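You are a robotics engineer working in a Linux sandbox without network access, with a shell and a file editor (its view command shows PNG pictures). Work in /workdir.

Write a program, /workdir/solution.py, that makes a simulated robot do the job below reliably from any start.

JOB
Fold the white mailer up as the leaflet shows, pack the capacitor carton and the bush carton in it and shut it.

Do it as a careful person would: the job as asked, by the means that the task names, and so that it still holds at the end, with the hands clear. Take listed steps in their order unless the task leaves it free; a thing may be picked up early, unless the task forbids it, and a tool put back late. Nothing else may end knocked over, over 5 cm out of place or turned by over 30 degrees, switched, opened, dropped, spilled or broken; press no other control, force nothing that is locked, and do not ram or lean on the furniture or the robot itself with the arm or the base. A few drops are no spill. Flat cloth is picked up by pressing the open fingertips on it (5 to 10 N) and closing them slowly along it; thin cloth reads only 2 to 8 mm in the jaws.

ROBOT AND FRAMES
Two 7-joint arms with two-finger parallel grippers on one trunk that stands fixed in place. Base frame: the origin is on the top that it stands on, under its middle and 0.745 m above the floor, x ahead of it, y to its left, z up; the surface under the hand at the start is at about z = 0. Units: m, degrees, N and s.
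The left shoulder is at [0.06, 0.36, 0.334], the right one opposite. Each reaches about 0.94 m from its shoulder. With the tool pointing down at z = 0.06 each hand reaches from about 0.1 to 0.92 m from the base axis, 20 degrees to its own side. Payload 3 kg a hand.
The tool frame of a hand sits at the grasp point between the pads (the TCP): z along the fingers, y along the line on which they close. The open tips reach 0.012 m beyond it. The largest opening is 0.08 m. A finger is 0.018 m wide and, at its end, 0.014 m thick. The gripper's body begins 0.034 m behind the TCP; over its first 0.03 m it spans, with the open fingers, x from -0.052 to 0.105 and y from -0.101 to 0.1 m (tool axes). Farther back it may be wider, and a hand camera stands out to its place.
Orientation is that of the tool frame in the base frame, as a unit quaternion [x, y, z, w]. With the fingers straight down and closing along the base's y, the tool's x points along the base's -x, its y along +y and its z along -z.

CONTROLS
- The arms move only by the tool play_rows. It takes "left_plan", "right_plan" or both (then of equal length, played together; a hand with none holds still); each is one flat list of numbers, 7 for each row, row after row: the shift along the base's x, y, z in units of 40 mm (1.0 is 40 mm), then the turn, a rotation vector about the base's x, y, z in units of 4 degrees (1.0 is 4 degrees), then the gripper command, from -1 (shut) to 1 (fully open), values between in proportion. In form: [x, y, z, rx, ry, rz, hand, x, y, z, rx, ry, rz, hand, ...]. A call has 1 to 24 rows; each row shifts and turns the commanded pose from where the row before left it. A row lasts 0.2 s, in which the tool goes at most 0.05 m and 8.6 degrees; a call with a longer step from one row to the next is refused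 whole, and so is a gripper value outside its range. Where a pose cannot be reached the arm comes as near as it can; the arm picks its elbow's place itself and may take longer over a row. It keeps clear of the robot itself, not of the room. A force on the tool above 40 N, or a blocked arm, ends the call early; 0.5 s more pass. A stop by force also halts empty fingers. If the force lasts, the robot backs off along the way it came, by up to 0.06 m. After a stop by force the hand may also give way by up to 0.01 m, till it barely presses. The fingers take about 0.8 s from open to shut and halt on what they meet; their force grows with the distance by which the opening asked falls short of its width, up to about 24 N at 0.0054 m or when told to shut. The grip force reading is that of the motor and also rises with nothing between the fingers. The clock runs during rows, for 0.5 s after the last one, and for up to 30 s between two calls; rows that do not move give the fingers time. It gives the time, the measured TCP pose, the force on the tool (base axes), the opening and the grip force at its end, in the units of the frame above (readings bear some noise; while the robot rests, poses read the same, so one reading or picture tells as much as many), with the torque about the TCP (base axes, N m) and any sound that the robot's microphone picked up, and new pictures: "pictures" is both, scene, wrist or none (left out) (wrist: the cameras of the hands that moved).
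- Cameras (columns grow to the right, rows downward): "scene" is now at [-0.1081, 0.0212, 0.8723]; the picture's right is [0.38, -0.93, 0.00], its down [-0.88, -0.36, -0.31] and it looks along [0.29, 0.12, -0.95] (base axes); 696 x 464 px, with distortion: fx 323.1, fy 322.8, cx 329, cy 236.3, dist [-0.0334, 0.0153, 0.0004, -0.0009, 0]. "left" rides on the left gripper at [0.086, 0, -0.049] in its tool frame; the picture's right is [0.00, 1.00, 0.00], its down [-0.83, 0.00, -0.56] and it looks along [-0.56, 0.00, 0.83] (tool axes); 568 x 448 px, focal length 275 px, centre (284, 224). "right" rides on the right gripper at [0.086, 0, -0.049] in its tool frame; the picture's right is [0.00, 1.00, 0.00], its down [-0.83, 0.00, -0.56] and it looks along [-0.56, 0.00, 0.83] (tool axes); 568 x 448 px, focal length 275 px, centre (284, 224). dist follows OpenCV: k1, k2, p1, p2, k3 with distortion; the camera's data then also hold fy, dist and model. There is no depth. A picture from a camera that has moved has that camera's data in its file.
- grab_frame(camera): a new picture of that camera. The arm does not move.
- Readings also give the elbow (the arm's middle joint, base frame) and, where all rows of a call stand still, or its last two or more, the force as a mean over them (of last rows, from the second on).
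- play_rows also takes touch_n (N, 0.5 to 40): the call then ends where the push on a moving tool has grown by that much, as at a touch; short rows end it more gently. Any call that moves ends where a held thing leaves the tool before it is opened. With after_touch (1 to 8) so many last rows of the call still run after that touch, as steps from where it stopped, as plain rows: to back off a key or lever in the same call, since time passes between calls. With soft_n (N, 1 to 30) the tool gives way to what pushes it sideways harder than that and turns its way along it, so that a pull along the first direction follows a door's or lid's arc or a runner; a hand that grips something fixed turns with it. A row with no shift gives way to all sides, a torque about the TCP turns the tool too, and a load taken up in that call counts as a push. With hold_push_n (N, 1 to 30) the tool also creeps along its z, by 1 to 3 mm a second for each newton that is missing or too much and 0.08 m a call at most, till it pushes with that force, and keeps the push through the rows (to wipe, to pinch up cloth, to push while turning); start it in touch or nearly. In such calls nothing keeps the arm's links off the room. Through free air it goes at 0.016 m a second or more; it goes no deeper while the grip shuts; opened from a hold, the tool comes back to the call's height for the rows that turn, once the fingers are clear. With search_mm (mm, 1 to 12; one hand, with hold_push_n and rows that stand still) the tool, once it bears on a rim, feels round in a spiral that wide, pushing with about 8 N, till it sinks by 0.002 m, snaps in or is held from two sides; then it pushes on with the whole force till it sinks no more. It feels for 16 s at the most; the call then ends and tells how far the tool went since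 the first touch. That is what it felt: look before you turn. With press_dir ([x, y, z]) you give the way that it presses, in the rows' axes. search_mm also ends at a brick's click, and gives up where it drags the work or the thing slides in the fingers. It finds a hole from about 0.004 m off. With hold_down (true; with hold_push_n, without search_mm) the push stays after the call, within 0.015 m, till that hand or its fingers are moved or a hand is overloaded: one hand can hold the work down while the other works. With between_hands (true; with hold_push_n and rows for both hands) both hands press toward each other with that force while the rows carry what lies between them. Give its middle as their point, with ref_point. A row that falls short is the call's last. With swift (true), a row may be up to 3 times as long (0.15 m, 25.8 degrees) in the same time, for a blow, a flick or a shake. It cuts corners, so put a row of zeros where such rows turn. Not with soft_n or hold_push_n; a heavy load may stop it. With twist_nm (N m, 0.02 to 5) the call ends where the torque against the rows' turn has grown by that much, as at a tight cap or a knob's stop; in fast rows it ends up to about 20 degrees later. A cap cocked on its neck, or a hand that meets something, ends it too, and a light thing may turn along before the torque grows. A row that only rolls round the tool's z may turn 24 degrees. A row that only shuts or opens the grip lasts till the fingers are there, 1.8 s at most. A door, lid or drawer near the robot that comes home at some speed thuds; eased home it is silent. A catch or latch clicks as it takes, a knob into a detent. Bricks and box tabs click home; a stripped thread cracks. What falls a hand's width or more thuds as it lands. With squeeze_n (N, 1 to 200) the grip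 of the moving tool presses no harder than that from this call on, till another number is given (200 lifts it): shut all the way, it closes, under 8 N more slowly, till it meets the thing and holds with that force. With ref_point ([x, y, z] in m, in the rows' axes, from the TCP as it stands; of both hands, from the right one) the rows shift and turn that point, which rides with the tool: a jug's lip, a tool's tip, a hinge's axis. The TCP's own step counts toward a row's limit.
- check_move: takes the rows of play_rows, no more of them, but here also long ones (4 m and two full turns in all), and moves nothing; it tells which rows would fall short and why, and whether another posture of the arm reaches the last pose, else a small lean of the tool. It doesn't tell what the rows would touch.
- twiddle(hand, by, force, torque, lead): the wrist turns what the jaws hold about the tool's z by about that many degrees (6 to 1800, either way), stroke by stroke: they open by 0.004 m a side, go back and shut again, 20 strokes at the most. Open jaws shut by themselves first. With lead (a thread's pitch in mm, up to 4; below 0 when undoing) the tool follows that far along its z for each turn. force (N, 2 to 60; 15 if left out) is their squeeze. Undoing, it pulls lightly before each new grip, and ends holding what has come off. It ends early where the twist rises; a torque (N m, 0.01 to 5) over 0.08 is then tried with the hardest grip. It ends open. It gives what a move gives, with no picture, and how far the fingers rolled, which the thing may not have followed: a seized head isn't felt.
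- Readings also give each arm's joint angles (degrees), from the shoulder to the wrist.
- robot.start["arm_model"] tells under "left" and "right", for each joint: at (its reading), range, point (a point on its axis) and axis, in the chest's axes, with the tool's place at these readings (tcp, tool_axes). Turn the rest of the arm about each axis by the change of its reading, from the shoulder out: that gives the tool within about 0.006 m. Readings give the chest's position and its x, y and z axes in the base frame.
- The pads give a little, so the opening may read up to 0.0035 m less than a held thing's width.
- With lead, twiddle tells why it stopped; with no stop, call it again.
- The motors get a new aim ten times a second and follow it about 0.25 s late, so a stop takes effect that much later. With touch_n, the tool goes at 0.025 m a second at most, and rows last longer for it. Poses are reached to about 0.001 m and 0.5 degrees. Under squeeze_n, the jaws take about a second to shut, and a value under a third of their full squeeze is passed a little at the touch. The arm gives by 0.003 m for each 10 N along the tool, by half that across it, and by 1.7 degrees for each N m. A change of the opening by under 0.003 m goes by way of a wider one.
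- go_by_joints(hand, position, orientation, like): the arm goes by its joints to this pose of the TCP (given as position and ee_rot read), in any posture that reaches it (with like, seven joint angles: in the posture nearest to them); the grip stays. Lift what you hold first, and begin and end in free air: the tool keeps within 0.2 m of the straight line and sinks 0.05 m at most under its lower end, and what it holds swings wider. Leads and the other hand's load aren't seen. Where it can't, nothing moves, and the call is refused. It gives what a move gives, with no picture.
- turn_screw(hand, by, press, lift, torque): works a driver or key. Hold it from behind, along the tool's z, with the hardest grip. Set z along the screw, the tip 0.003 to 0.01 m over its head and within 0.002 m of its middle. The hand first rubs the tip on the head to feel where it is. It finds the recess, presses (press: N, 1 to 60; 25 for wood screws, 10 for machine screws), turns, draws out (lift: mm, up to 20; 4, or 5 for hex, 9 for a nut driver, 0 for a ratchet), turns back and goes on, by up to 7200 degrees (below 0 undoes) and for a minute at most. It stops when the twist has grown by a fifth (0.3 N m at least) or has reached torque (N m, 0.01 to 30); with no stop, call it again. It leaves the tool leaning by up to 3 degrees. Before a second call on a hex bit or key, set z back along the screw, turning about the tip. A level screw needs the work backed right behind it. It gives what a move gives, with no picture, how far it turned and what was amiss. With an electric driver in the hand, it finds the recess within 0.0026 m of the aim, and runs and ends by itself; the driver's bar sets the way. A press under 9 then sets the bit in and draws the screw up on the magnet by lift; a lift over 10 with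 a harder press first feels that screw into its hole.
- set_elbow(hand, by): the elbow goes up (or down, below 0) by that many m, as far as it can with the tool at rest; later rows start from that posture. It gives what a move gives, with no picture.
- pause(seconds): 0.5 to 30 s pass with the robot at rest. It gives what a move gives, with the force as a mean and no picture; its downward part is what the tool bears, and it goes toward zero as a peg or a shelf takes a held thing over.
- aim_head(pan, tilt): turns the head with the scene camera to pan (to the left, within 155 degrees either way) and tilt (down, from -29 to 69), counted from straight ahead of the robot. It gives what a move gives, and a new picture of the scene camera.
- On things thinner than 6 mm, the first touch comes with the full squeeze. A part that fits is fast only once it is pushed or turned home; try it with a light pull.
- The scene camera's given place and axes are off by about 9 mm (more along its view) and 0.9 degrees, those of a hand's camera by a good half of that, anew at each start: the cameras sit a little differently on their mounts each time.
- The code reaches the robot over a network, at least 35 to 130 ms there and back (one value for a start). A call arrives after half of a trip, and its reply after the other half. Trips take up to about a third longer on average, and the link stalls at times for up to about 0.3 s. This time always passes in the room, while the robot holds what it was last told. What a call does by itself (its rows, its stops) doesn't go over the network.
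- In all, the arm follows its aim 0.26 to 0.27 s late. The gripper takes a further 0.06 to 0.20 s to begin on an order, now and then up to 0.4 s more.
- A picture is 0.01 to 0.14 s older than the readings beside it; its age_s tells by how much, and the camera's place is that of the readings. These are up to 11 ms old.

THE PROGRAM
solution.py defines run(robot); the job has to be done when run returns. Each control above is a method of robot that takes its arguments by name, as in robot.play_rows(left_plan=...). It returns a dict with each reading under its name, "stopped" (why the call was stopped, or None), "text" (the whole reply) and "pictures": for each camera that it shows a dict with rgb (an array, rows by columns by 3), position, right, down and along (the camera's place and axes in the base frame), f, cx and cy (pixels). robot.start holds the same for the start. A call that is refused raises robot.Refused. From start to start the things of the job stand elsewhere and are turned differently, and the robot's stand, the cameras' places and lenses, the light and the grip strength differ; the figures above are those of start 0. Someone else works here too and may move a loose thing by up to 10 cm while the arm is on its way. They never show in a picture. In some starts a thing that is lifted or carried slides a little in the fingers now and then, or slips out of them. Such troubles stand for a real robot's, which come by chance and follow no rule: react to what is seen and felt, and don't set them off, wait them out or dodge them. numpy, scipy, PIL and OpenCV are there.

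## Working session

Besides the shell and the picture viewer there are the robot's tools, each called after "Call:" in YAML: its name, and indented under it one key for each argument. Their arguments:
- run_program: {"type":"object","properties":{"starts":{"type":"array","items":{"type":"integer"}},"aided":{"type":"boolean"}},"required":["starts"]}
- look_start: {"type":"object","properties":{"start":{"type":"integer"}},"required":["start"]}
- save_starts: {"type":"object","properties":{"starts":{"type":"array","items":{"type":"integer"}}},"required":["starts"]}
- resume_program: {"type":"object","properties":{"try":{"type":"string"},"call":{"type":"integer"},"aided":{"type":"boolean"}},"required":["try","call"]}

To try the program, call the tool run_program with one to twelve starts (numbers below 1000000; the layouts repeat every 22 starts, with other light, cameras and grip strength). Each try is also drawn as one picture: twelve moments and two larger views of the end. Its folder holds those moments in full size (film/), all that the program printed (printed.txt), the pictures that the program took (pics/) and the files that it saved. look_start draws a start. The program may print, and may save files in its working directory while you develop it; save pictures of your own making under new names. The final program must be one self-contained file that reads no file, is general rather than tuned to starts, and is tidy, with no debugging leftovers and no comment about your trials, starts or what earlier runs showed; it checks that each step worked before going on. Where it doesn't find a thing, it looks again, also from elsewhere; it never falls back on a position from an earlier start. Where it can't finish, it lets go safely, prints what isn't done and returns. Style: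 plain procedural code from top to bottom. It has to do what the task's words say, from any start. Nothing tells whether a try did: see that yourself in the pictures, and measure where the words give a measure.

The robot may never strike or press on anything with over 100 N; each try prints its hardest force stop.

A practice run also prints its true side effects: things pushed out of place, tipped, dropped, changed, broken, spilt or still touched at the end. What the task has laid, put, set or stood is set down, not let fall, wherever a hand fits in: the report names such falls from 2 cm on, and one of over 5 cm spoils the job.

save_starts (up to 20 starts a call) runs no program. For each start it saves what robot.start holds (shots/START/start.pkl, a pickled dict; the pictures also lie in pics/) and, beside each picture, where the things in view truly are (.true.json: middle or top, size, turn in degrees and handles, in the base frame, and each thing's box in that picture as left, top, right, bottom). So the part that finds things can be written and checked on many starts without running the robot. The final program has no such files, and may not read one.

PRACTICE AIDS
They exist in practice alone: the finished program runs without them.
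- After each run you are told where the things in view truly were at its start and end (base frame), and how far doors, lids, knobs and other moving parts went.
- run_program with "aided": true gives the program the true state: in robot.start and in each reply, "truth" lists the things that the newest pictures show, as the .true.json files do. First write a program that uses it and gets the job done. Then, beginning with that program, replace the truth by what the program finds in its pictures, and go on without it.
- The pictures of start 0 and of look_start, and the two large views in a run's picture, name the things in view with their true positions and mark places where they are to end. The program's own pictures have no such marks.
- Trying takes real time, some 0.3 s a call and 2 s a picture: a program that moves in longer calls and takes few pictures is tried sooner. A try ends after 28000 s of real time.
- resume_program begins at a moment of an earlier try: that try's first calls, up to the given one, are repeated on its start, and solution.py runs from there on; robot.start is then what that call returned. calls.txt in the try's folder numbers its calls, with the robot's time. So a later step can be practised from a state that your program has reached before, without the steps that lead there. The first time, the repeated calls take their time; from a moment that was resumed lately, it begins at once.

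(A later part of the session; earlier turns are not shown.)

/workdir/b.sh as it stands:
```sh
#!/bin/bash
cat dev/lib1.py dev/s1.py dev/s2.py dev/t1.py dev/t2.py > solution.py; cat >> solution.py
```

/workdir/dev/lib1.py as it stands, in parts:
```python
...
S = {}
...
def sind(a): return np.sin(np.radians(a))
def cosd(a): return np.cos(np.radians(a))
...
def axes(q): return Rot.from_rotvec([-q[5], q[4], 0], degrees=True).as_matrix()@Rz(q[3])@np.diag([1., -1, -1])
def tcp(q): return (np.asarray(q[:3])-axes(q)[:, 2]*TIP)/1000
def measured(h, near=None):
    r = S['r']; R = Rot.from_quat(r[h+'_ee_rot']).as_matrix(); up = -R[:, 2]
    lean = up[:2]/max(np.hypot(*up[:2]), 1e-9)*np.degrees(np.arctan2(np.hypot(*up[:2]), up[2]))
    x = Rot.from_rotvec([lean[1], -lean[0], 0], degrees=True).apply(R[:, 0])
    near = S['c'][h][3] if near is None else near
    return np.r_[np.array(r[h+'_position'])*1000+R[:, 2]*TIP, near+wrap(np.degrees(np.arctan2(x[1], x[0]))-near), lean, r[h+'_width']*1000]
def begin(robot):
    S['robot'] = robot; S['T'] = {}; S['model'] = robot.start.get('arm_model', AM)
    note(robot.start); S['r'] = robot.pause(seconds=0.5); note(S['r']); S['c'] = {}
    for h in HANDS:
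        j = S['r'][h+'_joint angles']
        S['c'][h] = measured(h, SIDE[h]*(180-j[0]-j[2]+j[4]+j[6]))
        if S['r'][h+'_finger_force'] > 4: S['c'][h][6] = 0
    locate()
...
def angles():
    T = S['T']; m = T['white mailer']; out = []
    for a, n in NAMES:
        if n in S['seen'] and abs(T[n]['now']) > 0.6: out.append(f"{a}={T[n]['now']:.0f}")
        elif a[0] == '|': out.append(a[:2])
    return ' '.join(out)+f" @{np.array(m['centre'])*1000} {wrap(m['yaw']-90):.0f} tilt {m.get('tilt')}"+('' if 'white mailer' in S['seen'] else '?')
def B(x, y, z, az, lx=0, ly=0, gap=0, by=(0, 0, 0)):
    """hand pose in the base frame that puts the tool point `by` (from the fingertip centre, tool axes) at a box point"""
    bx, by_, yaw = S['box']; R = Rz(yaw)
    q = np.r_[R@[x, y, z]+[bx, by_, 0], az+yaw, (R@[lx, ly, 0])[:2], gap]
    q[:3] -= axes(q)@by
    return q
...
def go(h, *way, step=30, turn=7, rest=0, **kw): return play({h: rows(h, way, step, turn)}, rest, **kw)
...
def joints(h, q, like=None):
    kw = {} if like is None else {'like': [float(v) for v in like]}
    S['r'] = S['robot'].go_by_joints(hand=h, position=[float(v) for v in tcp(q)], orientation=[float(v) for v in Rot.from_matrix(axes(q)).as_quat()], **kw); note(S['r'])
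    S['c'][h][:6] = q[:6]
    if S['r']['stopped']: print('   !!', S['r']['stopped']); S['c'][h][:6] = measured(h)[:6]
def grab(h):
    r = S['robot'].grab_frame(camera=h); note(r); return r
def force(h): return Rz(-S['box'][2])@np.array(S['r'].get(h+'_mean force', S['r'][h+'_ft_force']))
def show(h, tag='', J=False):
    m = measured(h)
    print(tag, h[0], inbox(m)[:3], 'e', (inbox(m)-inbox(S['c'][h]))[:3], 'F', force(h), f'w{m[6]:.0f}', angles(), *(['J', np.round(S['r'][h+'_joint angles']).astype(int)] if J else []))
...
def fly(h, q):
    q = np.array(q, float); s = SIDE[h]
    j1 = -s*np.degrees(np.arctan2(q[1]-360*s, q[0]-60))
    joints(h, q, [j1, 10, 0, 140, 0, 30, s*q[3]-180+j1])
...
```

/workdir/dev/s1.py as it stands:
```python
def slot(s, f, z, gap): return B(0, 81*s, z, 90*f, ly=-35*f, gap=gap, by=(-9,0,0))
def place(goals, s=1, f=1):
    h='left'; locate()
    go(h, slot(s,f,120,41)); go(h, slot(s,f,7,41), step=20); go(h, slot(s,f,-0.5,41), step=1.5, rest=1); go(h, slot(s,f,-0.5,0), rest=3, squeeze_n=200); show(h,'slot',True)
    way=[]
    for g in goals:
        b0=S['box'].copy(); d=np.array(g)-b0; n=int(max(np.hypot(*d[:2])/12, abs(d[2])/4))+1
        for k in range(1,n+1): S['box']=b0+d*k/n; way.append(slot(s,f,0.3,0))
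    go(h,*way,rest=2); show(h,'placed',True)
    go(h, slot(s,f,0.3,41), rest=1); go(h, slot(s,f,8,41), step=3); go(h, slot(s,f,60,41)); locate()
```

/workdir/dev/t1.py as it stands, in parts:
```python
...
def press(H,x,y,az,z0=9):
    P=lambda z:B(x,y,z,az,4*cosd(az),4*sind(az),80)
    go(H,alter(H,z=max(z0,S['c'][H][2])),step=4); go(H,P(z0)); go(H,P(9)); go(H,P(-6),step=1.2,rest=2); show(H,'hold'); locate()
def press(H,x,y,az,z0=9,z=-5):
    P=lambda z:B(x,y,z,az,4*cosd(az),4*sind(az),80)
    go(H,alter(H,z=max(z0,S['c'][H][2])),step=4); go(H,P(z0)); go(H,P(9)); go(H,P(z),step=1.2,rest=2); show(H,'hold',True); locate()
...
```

Call:
resume_program:
  try: "056_start0"
  call: 30
  aided: true

```text
start 0: the program ran to its end; ended at 138 s after 25 calls; force stops 1, the hardest at 40 N; side effects: spares mailer left inner is still touched; picture: runs/066_start0/film.png
truly, at the start (base frame, m): white mailer middle [0.19, -0.055, 0.002], turned 111.0 degrees; capacitor carton middle [0.035, 0.228, 0.009], turned -47.0 degrees; white mailer inside top [0.187, -0.057, 0.003], turned 111.0 degrees; bush carton middle [0.17, 0.215, 0.009], turned -129.0 degrees; mailer leaflet middle [0.495, -0.199, 0.133], turned -80.0 degrees; yellow t-shirt middle [0.311, 0.308, 0.032], its own corners (two of the hem, then the upper outer ends) [[0.29, 0.365, 0.001], [0.337, 0.315, 0.001], [0.301, 0.202, 0.004], [0.275, 0.28, 0.001]], the middle of its top edge [0.278, 0.293, 0.059], 18% lying open; switch base leaflet middle [0.579, 0.662, 0.468], turned -90.0 degrees; green shorts middle [0.601, 0.264, 0.031], its own corners (two of the hem, then the upper outer ends) [[0.638, 0.233, 0.001], [0.675, 0.33, 0.002], [0.484, 0.33, 0.002], [0.559, 0.211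, 0.002]], the middle of its top edge [0.5, 0.178, 0.001], 22% lying open; white mailer left front ear middle [0.304, -0.127, 0.002], turned to -0.0 degrees (shut 90.0, open 0.0); white mailer front wall middle [0.267, -0.026, 0.002], turned to 0.0 degrees (shut 90.0, open 0.0); white mailer right front ear middle [0.227, 0.075, 0.002], turned to -0.0 degrees (shut 90.0, open 0.0); white mailer left outer wall middle [0.233, -0.165, 0.002], turned to -0.0 degrees (shut 90.0, open 0.0); white mailer left wall top middle [0.245, -0.196, 0.002], turned to 0.0 degrees (shut 90.0, open 0.0); white mailer left inner wall middle [0.256, -0.226, 0.002], turned to 0.0 degrees (shut 90.0, open 0.0)
truly, at the end (base frame, m): white mailer middle [0.303, -0.109, 0.002], turned 86.0 degrees; capacitor carton middle [0.035, 0.228, 0.009], turned -47.0 degrees; white mailer inside top [0.299, -0.109, 0.003], turned 86.0 degrees; bush carton middle [0.17, 0.215, 0.009], turned -129.0 degrees; white mailer left outer wall middle [0.296, -0.227, 0.002], turned to 0.0 degrees (shut 90.0, open 0.0); white mailer left front ear middle [0.356, -0.22, 0.029], turned to 0.3 degrees (shut 90.0, open 0.0); white mailer left wall top middle [0.294, -0.259, 0.002], turned to -0.0 degrees (shut 90.0, open 0.0); white mailer left inner wall middle [0.292, -0.292, 0.002], turned to 0.0 degrees (shut 90.0, open 0.0); white mailer left back ear middle [0.218, -0.212, 0.011], turned to 0.1 degrees (shut 90.0, open 0.0); white mailer right front ear middle [0.369, -0.005, 0.029], turned to 0.4 degrees (shut 90.0, open 0.0); white mailer right outer wall middle [0.311, 0.009, 0.002], turned to 0.1 degrees (shut 90.0, open 0.0); white mailer right wall top middle [0.313, 0.042, 0.002], turned to 0.0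 degrees (shut 90.0, open 0.0); white mailer front wall middle [0.363, -0.113, 0.03], turned to 75.6 degrees (shut 90.0, open 0.0); white mailer right back ear middle [0.231, 0.004, 0.011], turned to 0.2 degrees (shut 90.0, open 0.0); white mailer right inner wall middle [0.315, 0.074, 0.002], turned to -0.0 degrees (shut 90.0, open 0.0); white mailer back wall middle [0.223, -0.104, 0.011], turned to 18.6 degrees (shut 90.0, open 0.0)
truly, parts that move: white mailer left front ear turns from 90 (shut) to 0 (open) degrees: -0 at the start, -0 to 0.3 on the way, 0.3 at the end; white mailer front wall turns from 90 (shut) to 0 (open) degrees: 0 at the start, 0 to 101.6 on the way, 75.6 at the end; white mailer right front ear turns from 90 (shut) to 0 (open) degrees: -0 at the start, -0 to 0.4 on the way, 0.4 at the end; white mailer left outer wall turns from 90 (shut) to 0 (open) degrees: -0 at the start, -0 to -0 on the way, 0 at the end; white mailer left wall top turns from 90 (shut) to 0 (open) degrees: 0 at the start, 0 to 0 on the way, -0 at the end; white mailer left inner wall turns from 90 (shut) to 0 (open) degrees: 0 at the start, 0 to 0.4 on the way, 0 at the end; white mailer back wall turns from 90 (shut) to 0 (open) degrees: 0 at the start, 0 to 46.3 on the way, 18.6 at the end; white mailer right back ear turns from 90 (shut) to 0 (open) degrees: 0.2 at the start, 0.2 to 0.2 on the way, 0.2 at the end
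hold r [-67.5  19.    3.2] e [-1.5 -1.   7.2] F [-6.  -2.  26.4] w80 F=76 |+ |- @[ 194. -112.    2.] 0 tilt 0 J [ 56  17  24 171  27  -7  52]
push l [62.1 20.3  2.1] e [3.6 0.3 0.4] F [7.6 1.1 0.1] w0 F=102 |+ |- @[ 194. -112.    2.] 0 tilt 0 J [ 16  43  45 129 -59  38 -72]
47 l [27.7 22.2 75.5] e [0.4 2.1 0.6] F [ 1.8 -0.2 -0.8] w0 F=79 B=46 |+ o=3 |- @[ 177. -112.   40.] 0 tilt 46
loose r [-66.6  19.6   5.2] e [-0.6 -0.4 -0.3] F [-2.1  0.2  1.3] w80 F=78 B=44 lid=2 |+ o=1 |- @[ 177. -112.   41.] 0 tilt 45
moved l [28.3 22.1 75.7] e [1.  2.  0.8] F [ 0.  -0.5  0.1] w0 F=78 B=36 lid=1 |+ |- @[ 281. -105.   34.] 0 tilt 37
[-1.2 -1.   1.2]
eased l [60.5 22.9 46. ] e [0.1 2.9 1. ] F [-1.2  1.  -0.2] w0 F=76 B=19 |+ |- @[ 286. -106.   19.] 0 tilt 20
rocked r [-10.8  19.4   5.4] e [-0.8 -0.6 -0.1] F [0.5 0.3 0. ] w80 F=76 B=16 |+ |- @[ 293. -106.    3.] 0 tilt 2
hold r [  27.9 -127.     3.3] e [-0.1 -1.   8.3] F [-2.6 -2.2 22.9] w80 F=76 B=16 |+ |- @[ 294. -108.    2.] -1 tilt 0 J [ 27  18  -1 172   0 -14   6]
down l [-167.    81.3   32.5] e [ 1.2 -0.4  1. ] F [ 0.5 -0.1  0.3] w80 F=76 B=16 |+ |- @[ 294. -108.    2.] -1 tilt 0 J [ 68  15   7 156 -22   7 -39]
   !! ['stopped in row 3 (right hand): the force on the tool passed its limit at 40 N (the readings are from after the stop); the commanded pose is now the measured one']
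30 l [-164.1   82.1   32.4] e [0. 0. 0.] F [-0.3 -0.5 -0.7] w80 F=76 B=16 lid=-1 |+ w=-1 |- @[ 298. -108.    2.] -2 tilt 0
50 l [-102.2   97.4  103.2] e [-1.1  0.6 -1.8] F [-0.2 -0.1  0.4] w80 F=76 B=19 |+ |- @[ 303. -109.    2.] -4 tilt 0
75 l [-46.4 110.5 123.7] e [-0.6  0.3  1.1] F [-0.3 -0.2  0.6] w80 F=76 B=19 |+ |- @[ 303. -109.    2.] -4 tilt 0
90 l [-12.7 109.4 119.7] e [ 0.1 -0.2  1.1] F [ 0.5  0.3 -0.3] w80 F=76 B=19 |+ |- @[ 303. -109.    2.] -4 tilt 0
100 l [  7.9 108.4 110.6] e [-0.5 -0.5 -0.7] F [-0.3  0.2 -0.3] w80 F=76 B=19 |+ |- @[ 303. -109.    2.] -4 tilt 0
```

```bash
cd /workdir && cat runs/066_start0/calls.txt | tail -14; cat > dev/t2.py <<'E'
def back():
    h,H='left','right'
    def P(a,az,lean,y=125.5,d=14,off=0,gap=80,r=133,out=0): return B(-52.5-r*cosd(a),y,1.5+r*sind(a),az,-lean*sind(az),lean*cosd(az)+out,gap,by=(0,-gap/2+off,-d))
    go(h,[200,60,160,20,0,20,80],P(16,15,35,d=-30,off=20),P(16,15,35,off=15)); show(h,'down',True)
    f=lambda a,v:np.interp(a,[16,30,50,75,100],v)
    for a0,a1 in ((16,30),(30,50),(50,75),(75,90),(90,100)):
        go(h,*[P(a,f(a,[15,20,35,65,90]),f(a,[35,32,22,8,-8]),f(a,[125.5,125.5,125,121,112]),out=f(a,[0,0,0,5,12])) for a in np.linspace(a0,a1,5)],step=10,rest=1); show(h,a1,True)
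E
./b.sh <<'E'
def main():
    S['c']['right']=B(28,-126,-5,-160,4*cosd(-160),4*sind(-160),80)
    back(); grab('scene')
E
```

```text
42 108.6 s play_rows
43 111.9 s play_rows
44 112.7 s play_rows
45 114.2 s play_rows
46 115.0 s play_rows
47 118.4 s play_rows
48 123.1 s go_by_joints
49 126.1 s play_rows
50 127.1 s play_rows
51 130.0 s play_rows
52 133.4 s play_rows
53 135.6 s play_rows
54 137.7 s play_rows
55 137.7 s grab_frame
```

Call:
resume_program:
  try: "066_start0"
  call: 48
  aided: true

```text
start 0: the program ran to its end; ended at 138 s after 8 calls; force stops 0; side effects: spares mailer is still touched; spares mailer left side is still touched; spares mailer left inner is still touched; picture: runs/067_start0/film.png
truly, at the start (base frame, m): white mailer middle [0.19, -0.055, 0.002], turned 111.0 degrees; capacitor carton middle [0.035, 0.228, 0.009], turned -47.0 degrees; white mailer inside top [0.187, -0.057, 0.003], turned 111.0 degrees; bush carton middle [0.17, 0.215, 0.009], turned -129.0 degrees; mailer leaflet middle [0.495, -0.199, 0.133], turned -80.0 degrees; yellow t-shirt middle [0.311, 0.308, 0.032], its own corners (two of the hem, then the upper outer ends) [[0.29, 0.365, 0.001], [0.337, 0.315, 0.001], [0.301, 0.202, 0.004], [0.275, 0.28, 0.001]], the middle of its top edge [0.278, 0.293, 0.059], 18% lying open; switch base leaflet middle [0.579, 0.662, 0.468], turned -90.0 degrees; green shorts middle [0.601, 0.264, 0.031], its own corners (two of the hem, then the upper outer ends) [[0.638, 0.233, 0.001], [0.675, 0.33, 0.002], [0.484, 0.33, 0.002], [0.559, 0.211, 0.002]], the middle of its top edge [0.5, 0.178, 0.001], 22% lying open; white mailer left front ear middle [0.304, -0.127, 0.002], turned to -0.0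 degrees (shut 90.0, open 0.0); white mailer front wall middle [0.267, -0.026, 0.002], turned to 0.0 degrees (shut 90.0, open 0.0); white mailer right front ear middle [0.227, 0.075, 0.002], turned to -0.0 degrees (shut 90.0, open 0.0); white mailer left outer wall middle [0.233, -0.165, 0.002], turned to -0.0 degrees (shut 90.0, open 0.0); white mailer left wall top middle [0.245, -0.196, 0.002], turned to 0.0 degrees (shut 90.0, open 0.0); white mailer left inner wall middle [0.256, -0.226, 0.002], turned to 0.0 degrees (shut 90.0, open 0.0)
truly, at the end (base frame, m): white mailer middle [0.294, -0.108, 0.002], turned 89.0 degrees; capacitor carton middle [0.035, 0.228, 0.009], turned -47.0 degrees; white mailer inside top [0.29, -0.107, 0.003], turned 89.0 degrees; bush carton middle [0.17, 0.215, 0.009], turned -129.0 degrees; white mailer left outer wall middle [0.292, -0.226, 0.002], turned to 0.0 degrees (shut 90.0, open 0.0); white mailer left front ear middle [0.352, -0.216, 0.029], turned to 0.4 degrees (shut 90.0, open 0.0); white mailer left wall top middle [0.292, -0.258, 0.002], turned to -0.4 degrees (shut 90.0, open 0.0); white mailer left inner wall middle [0.292, -0.291, 0.002], turned to 0.4 degrees (shut 90.0, open 0.0); white mailer right front ear middle [0.355, 0.0, 0.029], turned to 0.4 degrees (shut 90.0, open 0.0); white mailer left back ear middle [0.213, -0.214, 0.008], turned to 0.1 degrees (shut 90.0, open 0.0); white mailer right outer wall middle [0.296, 0.01, 0.002], turned to 0.2 degrees (shut 90.0, open 0.0); white mailer front wall middle [0.354, -0.108, 0.03], turned to 75.6 degrees (shut 90.0, open 0.0); white mailer right wall top middle [0.296, 0.043, 0.002], turned to 0.0 degrees (shut 90.0, open 0.0); white mailer right inner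 wall middle [0.297, 0.076, 0.002], turned to -0.0 degrees (shut 90.0, open 0.0); white mailer right back ear middle [0.216, 0.002, 0.008], turned to 0.2 degrees (shut 90.0, open 0.0); white mailer back wall middle [0.213, -0.106, 0.008], turned to 13.2 degrees (shut 90.0, open 0.0)
truly, parts that move: white mailer left front ear turns from 90 (shut) to 0 (open) degrees: -0 at the start, -0 to 0.4 on the way, 0.4 at the end; white mailer front wall turns from 90 (shut) to 0 (open) degrees: 0 at the start, 0 to 101.6 on the way, 75.6 at the end; white mailer right front ear turns from 90 (shut) to 0 (open) degrees: -0 at the start, -0 to 0.4 on the way, 0.4 at the end; white mailer left outer wall turns from 90 (shut) to 0 (open) degrees: -0 at the start, -0 to -0 on the way, 0 at the end; white mailer left wall top turns from 90 (shut) to 0 (open) degrees: 0 at the start, -0.4 to 0 on the way, -0.4 at the end; white mailer left inner wall turns from 90 (shut) to 0 (open) degrees: 0 at the start, 0 to 0.4 on the way, 0.4 at the end; white mailer back wall turns from 90 (shut) to 0 (open) degrees: 0 at the start, 0 to 46.3 on the way, 13.2 at the end; white mailer right back ear turns from 90 (shut) to 0 (open) degrees: 0.2 at the start, 0.2 to 0.2 on the way, 0.2 at the end
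down l [-171.6   97.4   41.5] e [ 1.3 -0.6  0.5] F [ 0.9 -0.4 -0.4] w80 F=76 B=16 |+ |- @[ 294. -108.    2.] -1 tilt 0 J [  -8  -46  116  158  152   32 -192]
30 l [-152.6   87.1   77.1] e [ 1.   0.5 -0.2] F [-0.5  1.   0.5] w80 F=76 B=26 lid=2 |+ w=5 |- @[ 294. -108.    3.] -1 tilt 1 J [  -7  -41  109  157  138   25 -181]
50 l [-114.4   91.1  104.6] e [-0.7  0.7 -0.8] F [-0.9  2.1 -0.5] w80 F=76 B=37 lid=5 |+ w=14 |- @[ 294. -108.    5.] -1 tilt 3 J [ -22  -19  115  155  102    3 -151]
75 l [-49.6 102.4 124.4] e [-0.3 -0.2  1.2] F [ 0.2 -1.3  0.3] w80 F=76 B=13 lid=-1 |+ w=14 |- @[ 294. -108.    2.] -1 tilt 0 J [-17 -27  93 156  63  24 -96]
90 l [-14.  106.7 120.6] e [-0.5  0.2 -0.1] F [ 0.4 -0.5  0.4] w80 F=76 B=13 |+ w=14 |- @[ 294. -108.    2.] -1 tilt 0 J [-32 -24  96 151  61  34 -89]
100 l [  6.9 108.6 113. ] e [-1.4  0.1 -0.4] F [-0.2  0.8 -0.3] w80 F=76 B=13 |+ w=14 |- @[ 294. -108.    2.] -1 tilt 0 J [-46 -22 103 148  64  40 -87]
```

```bash
cd /workdir && cat > dev/t2.py <<'E'
def back():
    h,H='left','right'
    def P(a,az,lean,y=125.5,d=14,off=0,gap=80,out=0):
        r=133+(125.5-y)*0.35
        return B(-52.5-r*cosd(a),y,1.5+r*sind(a),az,-lean*sind(az),lean*cosd(az)+out,gap,by=(0,-gap/2+off,-d))
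    go(h,[200,40,150,20,0,5,80],P(16,20,22,d=-30,off=15),P(16,20,22,d=20,off=10)); show(h,'down',True)
    go(h,P(16,20,22,d=20,off=1),P(24,20,22,d=16),P(32,25,22,d=12),step=10,rest=1); show(h,32,True)
    go(h,P(34,45,14),P(36,68,8),P(40,68,8,y=105),step=10,rest=1); show(h,40,True)
    f=lambda a,v:np.interp(a,[40,75,100],v)
    for a0,a1 in ((40,55),(55,75),(75,90),(90,100)):
        go(h,*[P(a,f(a,[68,85,90]),f(a,[8,5,-10]),105,d=f(a,[14,18,20]),out=f(a,[0,8,14])) for a in np.linspace(a0,a1,5)],step=10,rest=1); show(h,a1,True)
    G=lambda a,gap=0:P(a,90,90-a,105,d=20,gap=gap,out=14)
    go(h,*[G(100,g) for g in (70,60,50,40,30,20,10,0)],rest=2); show(h,'grip')
E
./b.sh <<'E'
def main():
    S['c']['right']=B(28,-126,-5,-160,4*cosd(-160),4*sind(-160),80)
    back(); grab('scene')
E
```

```text
(no output)
```

Call:
resume_program:
  try: "066_start0"
  call: 48
  aided: true

```text
start 0: the program ran to its end; ended at 144 s after 10 calls; force stops 0; side effects: spares mailer is still touched; spares mailer left side is still touched; spares mailer left inner is still touched; picture: runs/068_start0/film.png
truly, at the start (base frame, m): white mailer middle [0.19, -0.055, 0.002], turned 111.0 degrees; capacitor carton middle [0.035, 0.228, 0.009], turned -47.0 degrees; white mailer inside top [0.187, -0.057, 0.003], turned 111.0 degrees; bush carton middle [0.17, 0.215, 0.009], turned -129.0 degrees; mailer leaflet middle [0.495, -0.199, 0.133], turned -80.0 degrees; yellow t-shirt middle [0.311, 0.308, 0.032], its own corners (two of the hem, then the upper outer ends) [[0.29, 0.365, 0.001], [0.337, 0.315, 0.001], [0.301, 0.202, 0.004], [0.275, 0.28, 0.001]], the middle of its top edge [0.278, 0.293, 0.059], 18% lying open; switch base leaflet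 middle [0.579, 0.662, 0.468], turned -90.0 degrees; green shorts middle [0.601, 0.264, 0.031], its own corners (two of the hem, then the upper outer ends) [[0.638, 0.233, 0.001], [0.675, 0.33, 0.002], [0.484, 0.33, 0.002], [0.559, 0.211, 0.002]], the middle of its top edge [0.5, 0.178, 0.001], 22% lying open; white mailer left front ear middle [0.304, -0.127, 0.002], turned to -0.0 degrees (shut 90.0, open 0.0); white mailer front wall middle [0.267, -0.026, 0.002], turned to 0.0 degrees (shut 90.0, open 0.0); white mailer right front ear middle [0.227, 0.075, 0.002], turned to -0.0 degrees (shut 90.0, open 0.0); white mailer left outer wall middle [0.233, -0.165, 0.002], turned to -0.0 degrees (shut 90.0, open 0.0); white mailer left wall top middle [0.245, -0.196, 0.002], turned to 0.0 degrees (shut 90.0, open 0.0); white mailer left inner wall middle [0.256, -0.226, 0.002], turned to 0.0 degrees (shut 90.0, open 0.0)
truly, at the end (base frame, m): white mailer middle [0.296, -0.107, 0.002], turned 88.0 degrees; capacitor carton middle [0.035, 0.228, 0.009], turned -47.0 degrees; white mailer inside top [0.292, -0.107, 0.003], turned 88.0 degrees; bush carton middle [0.17, 0.215, 0.009], turned -129.0 degrees; white mailer left outer wall middle [0.293, -0.225, 0.002], turned to 0.0 degrees (shut 90.0, open 0.0); white mailer left front ear middle [0.353, -0.216, 0.029], turned to 0.5 degrees (shut 90.0, open 0.0); white mailer left wall top middle [0.292, -0.258, 0.002], turned to -0.4 degrees (shut 90.0, open 0.0); white mailer left inner wall middle [0.291, -0.29, 0.002], turned to 0.4 degrees (shut 90.0, open 0.0); white mailer left back ear middle [0.215, -0.213, 0.012], turned to 0.1 degrees (shut 90.0, open 0.0); white mailer front wall middle [0.356, -0.109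, 0.03], turned to 75.6 degrees (shut 90.0, open 0.0); white mailer right back ear middle [0.221, 0.003, 0.012], turned to 0.2 degrees (shut 90.0, open 0.0); white mailer right outer wall middle [0.3, 0.011, 0.002], turned to 0.1 degrees (shut 90.0, open 0.0); white mailer right front ear middle [0.359, -0.001, 0.029], turned to 0.4 degrees (shut 90.0, open 0.0); white mailer right wall top middle [0.3, 0.044, 0.002], turned to 0.0 degrees (shut 90.0, open 0.0); white mailer right lid wing middle [0.147, -0.007, 0.052], turned to 29.5 degrees (shut 90.0, open 0.0); white mailer right inner wall middle [0.301, 0.076, 0.002], turned to -0.0 degrees (shut 90.0, open 0.0)
truly, parts that move: white mailer left front ear turns from 90 (shut) to 0 (open) degrees: -0 at the start, -0 to 0.5 on the way, 0.5 at the end; white mailer front wall turns from 90 (shut) to 0 (open) degrees: 0 at the start, 0 to 75.6 on the way, 75.6 at the end; white mailer right front ear turns from 90 (shut) to 0 (open) degrees: -0 at the start, -0 to 0.4 on the way, 0.4 at the end; white mailer left outer wall turns from 90 (shut) to 0 (open) degrees: -0 at the start, -0 to 2.5 on the way, 0 at the end; white mailer left wall top turns from 90 (shut) to 0 (open) degrees: 0 at the start, -0.4 to 0 on the way, -0.4 at the end; white mailer left inner wall turns from 90 (shut) to 0 (open) degrees: 0 at the start, 0 to 0.5 on the way, 0.4 at the end; white mailer left back ear turns from 90 (shut) to 0 (open) degrees: 0.1 at the start, 0.1 to 0.1 on the way, 0.1 at the end; white mailer back wall turns from 90 (shut) to 0 (open) degrees: 15.7 at the start, 15.7 to 47.2 on the way, 21.5 at the end
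down l [-167.5   90.2   29.3] e [ 0.7 -2.2 -1.6] F [-0.4 -0.1  0.4] w80 F=76 B=16 |+ |- @[ 294. -108.    2.] -1 tilt 0 J [ 72  24  15 165  21 -32 -97]
32 l [-146.8   88.5   76.2] e [1.  0.7 0.4] F [-0.8  1.3 -0.7] w80 F=76 B=28 lid=2 |+ w=5 |- o=2 @[ 294. -108.    4.] -1 tilt 2 J [ 73  11  13 168  27 -22 -98]
40 l [-122.2   90.2   81.9] e [-0.9  0.8 -1.4] F [-0.1  0.2 -1.6] w80 F=76 B=35 lid=4 |+ w=7 |- o=2 @[ 294. -108.    5.] -1 tilt 2 J [107   5 -34 160 -17  11 -23]
55 l [-93.5  94.4 105. ] e [-0.8  0.7 -1. ] F [-1.8  0.2 -0.7] w80 F=76 B=47 lid=8 |+ w=9 |- o=2 @[ 294. -108.    5.] -1 tilt 2 J [104   0 -36 161 -19  12 -20]
75 l [-47.   99.8 123.6] e [0.5 0.6 0.5] F [-2.4  2.4  0.2] w80 F=76 lid=7 tuck=-4 |+ w=41 |- o=2 @[ 296. -107.    4.] -2 tilt 2 J [101  -2 -40 160  -9  12 -26]
90 l [-14.2 100.5 120.8] e [-0.3  0.9  0.4] F [ 0.8  0.7 -0.3] w80 F=76 |+ w=30 |- @[ 296. -107.    2.] -2 tilt 0 J [102   2 -42 154  33  20 -64]
100 l [  7.4  99.9 113.3] e [-0.4  0.6 -0.2] F [0.1 0.5 0.7] w80 F=76 B=22 |+ |- @[ 296. -107.    2.] -2 tilt 0 J [ 97   7 -41 149  47  28 -77]
grip l [-30.8 100.6 121.3] e [0.8 0.5 0.9] F [-0.5 -0.1 -0.3] w0 F=76 |+ w=30 |- @[ 296. -107.    2.] -2 tilt 0
```

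```bash
cd /workdir && ls runs/068_start0/film; tail -12 runs/068_start0/calls.txt; cat dev/mont.py; python3 -c "
from PIL import Image
import glob
f=sorted(glob.glob('runs/068_start0/film/*.png'))
print(Image.open(f[0]).size)
"
```

```text
00_118s.png
01_118s.png
02_126s.png
03_126s.png
04_134s.png
05_134s.png
06_142s.png
07_142s.png
08_144s.png
09_144s.png
10_144s.png
11_144s.png
47 118.4 s play_rows
48 122.8 s go_by_joints
49 123.9 s pause
50 126.4 s play_rows
51 128.6 s play_rows
52 133.7 s play_rows
53 135.4 s play_rows
54 138.0 s play_rows
55 139.7 s play_rows
56 141.5 s play_rows
57 144.1 s play_rows
58 144.1 s grab_frame
import sys, glob
from PIL import Image, ImageDraw
out=sys.argv[1]; cols=int(sys.argv[2]); sc=float(sys.argv[3]); fs=sys.argv[4:]
ims=[Image.open(f).convert('RGB') for f in fs]
ims=[im.resize((int(im.width*sc),int(im.height*sc)),Image.LANCZOS) for im in ims]
w=max(i.width for i in ims); h=max(i.height for i in ims)
W=Image.new('RGB',(w*cols,h*((len(ims)+cols-1)//cols)))
for j,(im,f) in enumerate(zip(ims,fs)):
    ImageDraw.Draw(im).text((3,3),f.split('/')[-1],fill=(255,0,0))
    W.paste(im,((j%cols)*w,(j//cols)*h))
W.save(out)
(640, 400)
```

```bash
cd /workdir && cat > dev/sim.py <<'E'
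"""local stand-in: blank + two floating hands"""
import numpy as np, mujoco, cv2, pickle
from scipy.spatial.transform import Rotation as Rot
from scipy.spatial import ConvexHull
def prism(p,z0=-1.5,z1=1.5): return [(x,y,z) for x,y in p for z in (z0,z1)]
def rect(x0,x1,y0,y1): return [(x0,y0),(x1,y0),(x1,y1),(x0,y1)]
PAN=[('white mailer',None,None,None,0,[rect(-52.5,52.5,-79,79)]+[rect(a,b,79*s,83*s) for s in (1,-1) for a,b in ((-52.5,-38.2),(-16.7,16.7),(38.2,52.5))]+[rect(-52.5,52.5,83*s,88*s) for s in (1,-1)]),
 ('front wall','white mailer',(52.5,0),(0,-1),170,[rect(52.5,111,-85,85)]),('back wall','white mailer',(-52.5,0),(0,1),170,[rect(-111.5,-52.5,-85,85)]),
 ('lid','back wall',(-111.5,0),(0,1),154,[rect(-212.5,-111.5,-77,77)]),
 ('tuck flap','lid',(-212.5,0),(0,1),144,[[(x,y*s) for s in (1,-1) for x,y in ((-212.5,72),(-241,72),(-252,69),(-260,61),(-263,50))]])]
for s,n in ((1,'right'),(-1,'left')):
    for f,m in ((1,'front'),(-1,'back')):
        PAN.append((f'{n} {m} ear',m+' wall',(0,85*s),(s,0),53,[[(v*f,u*s) for u,v in ((85,55.5),(129,55.5),(132.5,59),(132.5,93),(108,107.5),(85,109))]]))
    PAN+=[(n+' outer wall','white mailer',(0,88*s),(s,0),107,[rect(-53.6,53.6,88*s,147.5*s)]),(n+' wall top',n+' outer wall',(0,147.5*s),(s,0),100,[rect(-50,50,147.5*s,154*s)]),
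      (n+' inner wall',n+' wall top',(0,154*s),(s,0),99,[[(49.5,154*s),(47,209.5*s),(-47,209.5*s),(-49.5,154*s)],rect(18.5,36.5,209.5*s,212*s),rect(-36.5,-18.5,209.5*s,212*s)]),
      (n+' lid wing','lid',(0,77*s),(s,0),90,[[(-v,u*s) for u,v in ((77,113.5),(90,117.5),(105,129),(115,141),(125.5,156),(125.5,187),(77,204))]])]
def blk(x0,x1,y0,y1,h0,h1): return prism(rect(x0,x1,y0,y1),-h0,-h1)
cam=[tuple(np.array([86,0,-61.3])+a*np.array([-.83,0,-.56])+[0,b,0]+c*np.array([-.56,0,.83])) for a in (-21,21) for b in (-21,21) for c in (-20,4)]
HAND={'body':blk(-20,20,-100,100,46,47)+blk(-30,30,-100,100,85,112),'block':blk(-52,-30,-17,17,56,98),'cam':cam,'arm':blk(20,95,-15,15,85,108),'wrist':prism([(44*np.cos(a),44*np.sin(a)) for a in np.arange(12)*np.pi/6],-112,-260)}
FING=lambda s:{'tip':blk(-9,9,0,14*s,0,18),'fin':blk(-9,9,1*s,14*s,17,18)+blk(-10,10,1*s,24*s,32,50)}
def build():
    A=[];M={}
    def g(n,v,ex=''):
        M[n]=np.array(v,float); A.append(f'<mesh name="{n}" vertex="{" ".join(f"{c/1000:.5f}" for p in v for c in p)}"/>'); return f'<geom name="{n}" type="mesh" mesh="{n}" {ex}/>'
    def body(P):
        n,par,pos,ax,L,ps=P
        j='<freejoint/>' if par is None else f'<joint name="{n}" pos="{pos[0]/1000} {pos[1]/1000} 0" axis="{ax[0]} {ax[1]} 0" damping="{L*2e-5}" armature="2e-5" frictionloss="{L*0.85e-3*0.1}" solimpfriction="0.999 0.9999 0.001"/>'
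        return f'<body name="{n}">{j}'+''.join(g(f'{n}#{i}',prism(p),'density="180"') for i,p in enumerate(ps))+''.join(body(Q) for Q in PAN if Q[1]==n)+'</body>'
    W=body(PAN[0]);E=''
    for h in ('left','right'):
        W+=f'<body name="{h}" gravcomp="1" pos="1 0 1"><freejoint name="{h}"/><inertial pos="0 0 0" mass="1" diaginertia=".01 .01 .01"/>'+''.join(g(f'{h[0].upper()}.{k}',v) for k,v in HAND.items())
        for s in '+-': W+=f'<body name="{h}{s}" gravcomp="1"><joint name="{h}{s}" type="slide" axis="0 {s}1 0" range="0 .04" damping="300"/><inertial pos="0 0 0" mass=".1" diaginertia=".0001 .0001 .0001"/>'+''.join(g(f'{h[0].upper()}.{k}{s}',v) for k,v in FING(int(s+'1')).items())+'</body>'
        W+='</body>'; E+=f'<joint joint1="{h}+" joint2="{h}-"/>'
    x=f'<mujoco><compiler angle="radian"/><option timestep="0.002" integrator="implicitfast" cone="elliptic" impratio="5"><flag multiccd="enable"/></option><default><geom friction="0.35" solref="0.005 1" solimp="0.99 0.999 0.001"/></default><asset>{"".join(A)}</asset><worldbody><geom name="table" type="plane" size="2 2 .1"/>{W}</worldbody><equality>{E}</equality></mujoco>'
    return mujoco.MjModel.from_xml_string(x),M
class Sim:
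    class Refused(Exception): pass
    def __init__(s,box=(240,0,0),peaks={},hands=None):
        s.m,s.M=build(); s.d=d=mujoco.MjData(s.m); s.c={}; s.con={}; s.views=[]; s.sq={'left':24,'right':24}
        d.qpos[:3]=box[0]/1000,box[1]/1000,.0015; d.qpos[3:7]=np.roll(Rot.from_euler('z',box[2],degrees=True).as_quat(),1)
        s.J=[s.m.joint(P[0]) for P in PAN[1:]]; s.qa=np.array([j.qposadr[0] for j in s.J]); s.ji=np.array([j.id for j in s.J]); s.My=np.array([P[4]*0.78e-3 for P in PAN[1:]])
        s.peak=np.radians([peaks.get(P[0],10) for P in PAN[1:]]); s.crease(); d.qpos[s.qa]=s.m.qpos_spring[s.qa]
        for h,y in (('left',.3),('right',-.38)): s.put(h,np.array([.48,y,.34]),Rot.from_euler('z',90 if y>0 else -180,degrees=True).as_matrix()@np.diag([1.,-1,-1]),.08)
        s.start=s.reply()
    def save(s,f): pickle.dump((s.d.qpos,s.peak,s.c),open(f'/tmp/{f}.pk','wb'))
    def load(s,f): s.d.qpos[:],s.peak,s.c=pickle.load(open(f'/tmp/{f}.pk','rb')); s.crease(); mujoco.mj_forward(s.m,s.d); s.start=s.reply(); return s
    def put(s,h,p,R,g):
        s.c[h]=[p,R,g]; s.d.joint(h).qpos[:]=np.r_[p+R[:,2]*.0123,np.roll(Rot.from_matrix(R).as_quat(),1)]
        for k in '+-': s.d.joint(h+k).qpos=g/2
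        mujoco.mj_forward(s.m,s.d)
    def crease(s):
        s.peak=np.maximum(s.peak,s.d.qpos[s.qa]); rest=0.56*(s.peak-0.1745); s.m.qpos_spring[s.qa]=rest; s.m.jnt_stiffness[s.ji]=s.My/(s.peak-rest)
    def run(s,to,n=100):
        d=s.d; m=s.m; a={h:list(v) for h,v in s.c.items()}; s.c.update(to); H=[]; e=np.zeros(3); f6=np.zeros(6)
        for h in a:
            t=np.arange(1,n+1)[:,None]/n; R=Rot.from_rotvec(t*Rot.from_matrix(s.c[h][1]@a[h][1].T).as_rotvec())*Rot.from_matrix(a[h][1])
            H.append((m.joint(h).qposadr[0],m.joint(h).dofadr[0],a[h][0]+t*(s.c[h][0]-a[h][0])+R.apply([0,0,.0123]),np.ascontiguousarray(np.roll(R.as_quat(),1,1)),a[h][2]+t[:,0]*(s.c[h][2]-a[h][2]),s.sq[h]))
        for k in range(n):
            for q,v,P,Q,G,sq in H:
                d.qfrc_applied[v:v+3]=2700*(P[k]-d.qpos[q:q+3])-100*d.qvel[v:v+3]; mujoco.mju_subQuat(e,Q[k],d.qpos[q+3:q+7]); d.qfrc_applied[v+3:v+6]=34*e-1.1*d.qvel[v+3:v+6]
                d.qfrc_applied[v+6:v+8]=.75*min(max(4400*(G[k]-(G[k]<1e-4)*.005-d.qpos[q+7]-d.qpos[q+8]),-sq),24)
            mujoco.mj_step(m,d)
            if k%5==0:
                s.crease()
                for i in range(d.ncon):
                    n1,n2=sorted(m.geom(g).name.split('#')[0] for g in d.contact[i].geom)
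                    if n1[1]=='.' or 'table' not in (n1,n2):
                        mujoco.mj_contactForce(m,d,i,f6); s.con[n1,n2]=max(s.con.get((n1,n2),0),f6[0])
    def reply(s):
        d=s.d; r={'text':'','stopped':None,'chest position':[0,0,.334]}
        for h in s.c:
            b=d.body(h); R=b.xmat.reshape(3,3); p=b.xpos-R[:,2]*.0123; az=np.degrees(np.arctan2(R[1,0],R[0,0])); sg=1 if h=='left' else -1; az=(sg*az+110)%360-110
            r.update({h+'_position':p,h+'_ee_rot':Rot.from_matrix(R).as_quat(),h+'_width':float(d.joint(h+'+').qpos[0]+d.joint(h+'-').qpos[0]),h+'_ft_force':2700*(p-s.c[h][0]),h+'_joint angles':[0,0,0,0,0,0,az-180],h+'_finger_force':20*(s.c[h][2]<1e-4)})
        R=d.body('white mailer').xmat.reshape(3,3)
        r['truth']=[{'name':'white mailer','centre':d.qpos[:3].copy(),'yaw':90+np.degrees(np.arctan2(R[1,0],R[0,0])),'tilt':round(np.degrees(np.arccos(min(R[2,2],1))))}]+[{'name':j.name,'now':np.degrees(d.qpos[j.qposadr[0]])} for j in s.J]
        return r
    def play_rows(s,left_plan=None,right_plan=None,squeeze_n=None,**kw):
        pl={h:np.reshape(v,(-1,7)) for h,v in (('left',left_plan),('right',right_plan)) if v}
        if squeeze_n:
            for h in pl: s.sq[h]=min(squeeze_n,24)
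        for i in range(len(next(iter(pl.values())))):
            s.run({h:[s.c[h][0]+v[i,:3]*.04,Rot.from_rotvec(v[i,3:6]*4,degrees=True).as_matrix()@s.c[h][1],(v[i,6]+1)*.04] for h,v in pl.items()})
        s.run({},200); return s.reply()
    def go_by_joints(s,hand,position,orientation,like=None): s.put(hand,np.array(position),Rot.from_quat(orientation).as_matrix(),s.c[hand][2]); return s.reply()
    def pause(s,seconds): s.run({},100); return s.reply()
    def grab_frame(s,camera): return s.reply()
    def contacts(s):
        ab=lambda n:n if n[1]=='.' else n.replace('right ','+').replace('left ','-').replace(' wall','').replace('white mailer','floor').replace('lid wing','wing').replace(' ','')
        o=' '.join(f'{ab(a)}/{ab(b)}:{f:.1f}' for (a,b),f in sorted(s.con.items()) if f>.15 and a[:2]!=b[:2] or f>.15 and a[1]!='.'); s.con={}; return o
    def draw(s,tag='',views=((0,8),(90,8),(35,35)),size=320,sc=1.0,at=(0,0,60)):
        out=[]; c=s.d.qpos[:3]*1000+at
        for az,el in views:
            V=Rot.from_euler('zy',[-az,el],degrees=True).as_matrix(); im=np.full((size,size,3),255,np.uint8); zb=np.full((size,size),-1e9); yy,xx=np.mgrid[:size,:size]
            for n,v in s.M.items():
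                b=s.d.body(s.m.geom(n).bodyid[0]); p=(v@b.xmat.reshape(3,3).T+b.xpos*1000-c)@V.T*sc; p=np.c_[size/2+p[:,1],size/2-p[:,2],p[:,0]]; H=ConvexHull(p)
                col=np.array((255,150,90) if n[:2]=='L.' else (110,110,255) if n[:2]=='R.' else (90,220,120) if 'ear' in n else (60,220,240) if 'wing' in n or 'tuck' in n else (240,170,240) if 'inner' in n else (220,220,220))
                for t,e in zip(H.simplices,H.equations):
                    if e[2]<1e-3: continue
                    mk=np.zeros((size,size),np.uint8); cv2.fillConvexPoly(mk,np.round(p[t,:2]).astype(np.int32),1); z=np.clip(-(e[0]*xx+e[1]*yy+e[3])/e[2],p[t,2].min(),p[t,2].max()); mk=(mk>0)&(z>zb); zb[mk]=z[mk]; im[mk]=col*(.62+.38*(e[:3]@[.4,-.7,.59]))
            cv2.putText(im,f'{tag} az{az}',(3,12),0,.4,(0,0,0)); out.append(im)
        s.views.append(np.vstack(out))
    def write(s,f='/tmp/v.png'): cv2.imwrite(f,np.hstack(s.views))
E
cat > l.sh <<'E'
#!/bin/bash
( cat dev/lib1.py dev/s1.py dev/s2.py dev/t1.py dev/t2.py; cat <<'F'
import sys; sys.path.insert(0,'/workdir/dev'); from sim import Sim
def show(h,tag='',J=False): print(tag,'F',force(h),f"w{measured(h)[6]:.0f}",angles(),'::',S['robot'].contacts())
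def draw(*a,**k): S['robot'].draw(*a,**k)
F
cat; echo "if S['robot'].views: S['robot'].write()" ) > /tmp/loc.py; cd /tmp; python3 loc.py
E
chmod +x l.sh; time ./l.sh <<'E'
begin(Sim((294,-108,0),{'front wall':145,'back wall':40}))
fly('right',B(28,-126,100,-160,gap=80)); press('right',28,-126,-160); fly('left',[260,120,200,45,0,0,80]); back(); draw()
E
```

```text
hold F [ 0.2  0.  22.9] w80 F=76 B=14 lid=-1 |+ |- @[ 294.  -108.     1.5] 0 tilt 0 :: R.tip+/-outer:2.5 R.tip+/floor:3.2 R.tip-/-inner:5.4
down F [-0.  0. -0.] w80 F=76 B=14 lid=-1 |+ |- @[ 294.  -108.     1.5] 0 tilt 0 :: R.tip+/-outer:3.7 R.tip+/floor:4.5 R.tip-/-inner:9.8
32 F [-0.3  0.7 -0.5] w80 F=76 B=28 lid=3 |+ w=4 |- o=1 @[ 294.  -108.     2.4] 0 tilt 1 :: L.tip-/+wing:3.4 R.tip+/-outer:3.6 R.tip+/floor:6.1 R.tip-/-inner:11.0
40 F [-1.3  0.9 -0.1] w80 F=75 B=36 lid=6 |+ w=6 |- @[ 294.1 -108.1    1.7] 0 tilt 0 :: L.tip-/+wing:3.3 R.tip+/-outer:3.2 R.tip+/floor:6.0 R.tip-/-inner:10.6
55 F [-1.4  0.6  0.2] w80 F=75 B=50 lid=7 |+ w=6 |- @[ 294.3 -108.1    1.6] -0 tilt 0 :: L.tip-/+wing:1.9 R.tip+/-outer:3.4 R.tip+/floor:4.0 R.tip-/-inner:10.2
75 F [-1.   0.2  0. ] w80 F=75 B=70 lid=7 |+ w=4 |- @[ 294.4 -108.1    1.5] -0 tilt 0 :: L.tip-/+wing:1.7 R.tip+/-outer:3.5 R.tip+/floor:4.3 R.tip-/-inner:9.8
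90 F [-1.   0.2  0.3] w80 F=75 B=85 lid=7 |+ w=4 |- @[ 294.5 -108.1    1.5] -0 tilt 0 :: L.tip-/+wing:1.1 R.tip+/-outer:3.7 R.tip+/floor:4.5 R.tip-/-inner:9.7
100 F [-4.3  2.1  1.6] w80 F=75 B=92 lid=7 |+ w=13 |- @[ 297.  -107.8    1.5] -1 tilt 0 :: L.tip-/+wing:8.1 R.body/lid:6.9 R.tip+/-outer:4.1 R.tip+/floor:5.9 R.tip-/-inner:11.1
grip F [-1.4  2.3  1.4] w6 F=75 B=93 lid=3 tuck=-19 |+ w=10 |- @[ 297.2 -107.9    1.8] -1 tilt 0 :: L.block/tuckflap:8.1 L.tip+/+wing:13.3 L.tip-/+wing:23.2 R.body/lid:4.0 R.tip+/-outer:3.7 R.tip+/floor:4.5 R.tip-/-inner:10.5
real	0m3.303s
user	0m2.854s
sys	0m0.131s
```

```bash
cd /workdir
cat dev/kin.py | cut -c1-220
```

```text
import numpy as np, pickle
from scipy.spatial.transform import Rotation as Rot
AM = pickle.load(open('/workdir/shots/0/start.pkl','rb'))['arm_model']
CH = np.array([0,0,0.334])
def rodr(a,t):
    K=np.array([[0,-a[2],a[1]],[a[2],0,-a[0]],[-a[1],a[0],0]]); return np.eye(3)+np.sin(t)*K+(1-np.cos(t))*K@K
MOD={h:dict(at=np.radians(m['at']),rng=np.radians(m['range']),pt=np.array(m['point'])+CH,ax=np.array(m['axis'])/np.linalg.norm(m['axis'],axis=1)[:,None],tcp=np.array(m['tcp'])+CH,R=np.array(m['tool_axes']).T) for h,m in 
def fk(h,q):
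    m=MOD[h]; R=np.eye(3); t=np.zeros(3); P=[];A=[]
    for i in range(7):
        p=R@m['pt'][i]+t; a=R@m['ax'][i]; P.append(p); A.append(a)
        Q=rodr(a,q[i]-m['at'][i]); R=Q@R; t=Q@(t-p)+p
    return R@m['tcp']+t,R@m['R'],np.array(P),np.array(A)
def ik(h,p,R,q0,w=None,it=60,pull=0.0,pref=None):
    m=MOD[h]; q=np.radians(np.array(q0,float)); w=np.ones(7) if w is None else np.array(w,float)
    for k in range(it):
        p1,R1,P,A=fk(h,q); e=np.r_[p-p1,0.3*Rot.from_matrix(R@R1.T).as_rotvec()]
        if np.linalg.norm(e)<2e-5 and (pull==0 or k>it*0.6): break
        J=np.vstack([np.cross(A,p1-P).T,0.3*A.T])*w
        Ji=J.T@np.linalg.inv(J@J.T+1e-5*np.eye(6)); d=Ji@e
        if pull and k<it*0.6: d+=(np.eye(7)-Ji@J)@(pull*(np.radians(pref)-q))
        d*=w; d*=min(1,0.3/np.abs(d).max())
        q=np.clip(q+d,m['rng'][:,0],m['rng'][:,1])
    return np.degrees(q),np.linalg.norm(e),P
def unit(v):
    v = np.asarray(v, float); return v/np.linalg.norm(v)
def frame(z, x):
    z = unit(z); x = np.asarray(x, float); x = unit(x - z*(x@z)); return np.column_stack([x, np.cross(z, x), z])
def rot(axis, deg): return rodr(unit(axis),np.radians(deg))
```

View /workdir/runs/068_start0/film/04_134s.png

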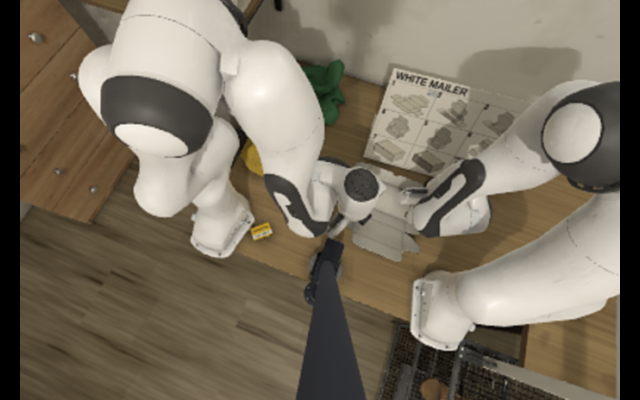

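```bash
cd /workdir && cat > /tmp/k.py <<'E'
import sys; sys.path.insert(0,'/workdir/dev')
exec(open('/workdir/dev/lib1.py').read()); import kin
def sw(h,q,j5,j0):
    j=np.array(j0,float)
    for v in np.linspace(j[4],j5,8):
        j[4]=v; j,e,P=kin.ik(h,tcp(q),axes(q),j,w=[1,1,1,1,0,1,1])
    A=kin.fk(h,np.radians(j))[3]
    print(j5,j.round(),round(e*1000,1),'elbow',P[3]*1000,'wrist',P[4]*1000,'bulge',P[4]*1000+130*A[5])
for z in (0,110):
  for j5 in (0,-20,-40,-60,40): sw('right',np.array([320,-234,z,-160,0,0,80.]),j5,[27,18,-1,172,0,-14,6])
E
python3 /tmp/k.py
```

```text
0 [ 26.  17.   0. 171.   0.  -8.   6.] 0.0 elbow [ 215.6 -284.6  611.1] wrist [ 240.9 -272.4  219.3] bulge [ 184.2 -155.4  219.3]
-20 [ 30.  18.  -9. 170. -20.  -8.  21.] 0.0 elbow [ 217.3 -285.5  610.4] wrist [ 253.5 -291.6  219.3] bulge [ 168.5 -193.2  219.3]
-40 [ 32.  19. -16. 168. -40.  -8.  36.] 0.0 elbow [ 221.4 -286.7  608.4] wrist [ 271.4 -307.3  219.3] bulge [ 163.1 -235.3  219.3]
-60 [ 31.  20. -19. 165. -60.  -7.  53.] 0.0 elbow [ 227.9 -290.7  605.5] wrist [ 294.2 -318.1  219.3] bulge [ 170.  -279.9  219.3]
40 [ 20.  19.  16. 168.  40.  -8. -25.] 0.0 elbow [ 217.6 -278.9  608.4] wrist [ 232.3 -226.9  219.3] bulge [243.  -97.3 219.3]
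0 [ 26. -17.  -0. 174.   0.  21.   6.] 24.7 elbow [  50.1 -364.8  660.5] wrist [ 251.3 -267.4  337.5] bulge [ 194.6 -150.4  337.5]
-20 [ 44. -17. -25. 174. -20.  22.  19.] 17.7 elbow [  67.3 -401.1  658. ] wrist [ 259.6 -287.   335. ] bulge [ 178.5 -185.4  334. ]
-40 [ 63. -21. -50. 174. -40.  26.  32.] 0.0 elbow [  86.4 -447.4  647.6] wrist [ 266.  -303.4  329.3] bulge [ 163.5 -223.5  329.3]
-60 [ 79. -33. -72. 171. -60.  36.  45.] 0.0 elbow [ 109.  -521.4  613.7] wrist [ 283.3 -313.9  329.3] bulge [ 165.2 -259.5  329.3]
40 [-11. -21.  50. 174.  40.  26. -20.] 0.0 elbow [   7.7 -285.1  647.6] wrist [ 232.  -233.5  329.3] bulge [ 232.9 -103.5  329.3]
```

```bash
cd /workdir && ./b.sh <<'E'
def main():
    H='right'
    go(H,B(10,-126,22,-160,gap=80)); show(H,'pre',True)
    joints(H,S['c'][H].copy(),[31,20,-18,166,-55,-7,50]); show(H,'swivel',True)
    press(H,28,-124,-160)
    fly('left',[260,120,200,45,0,0,80])
    back(); grab('scene')
E
```

```text
(no output)
```

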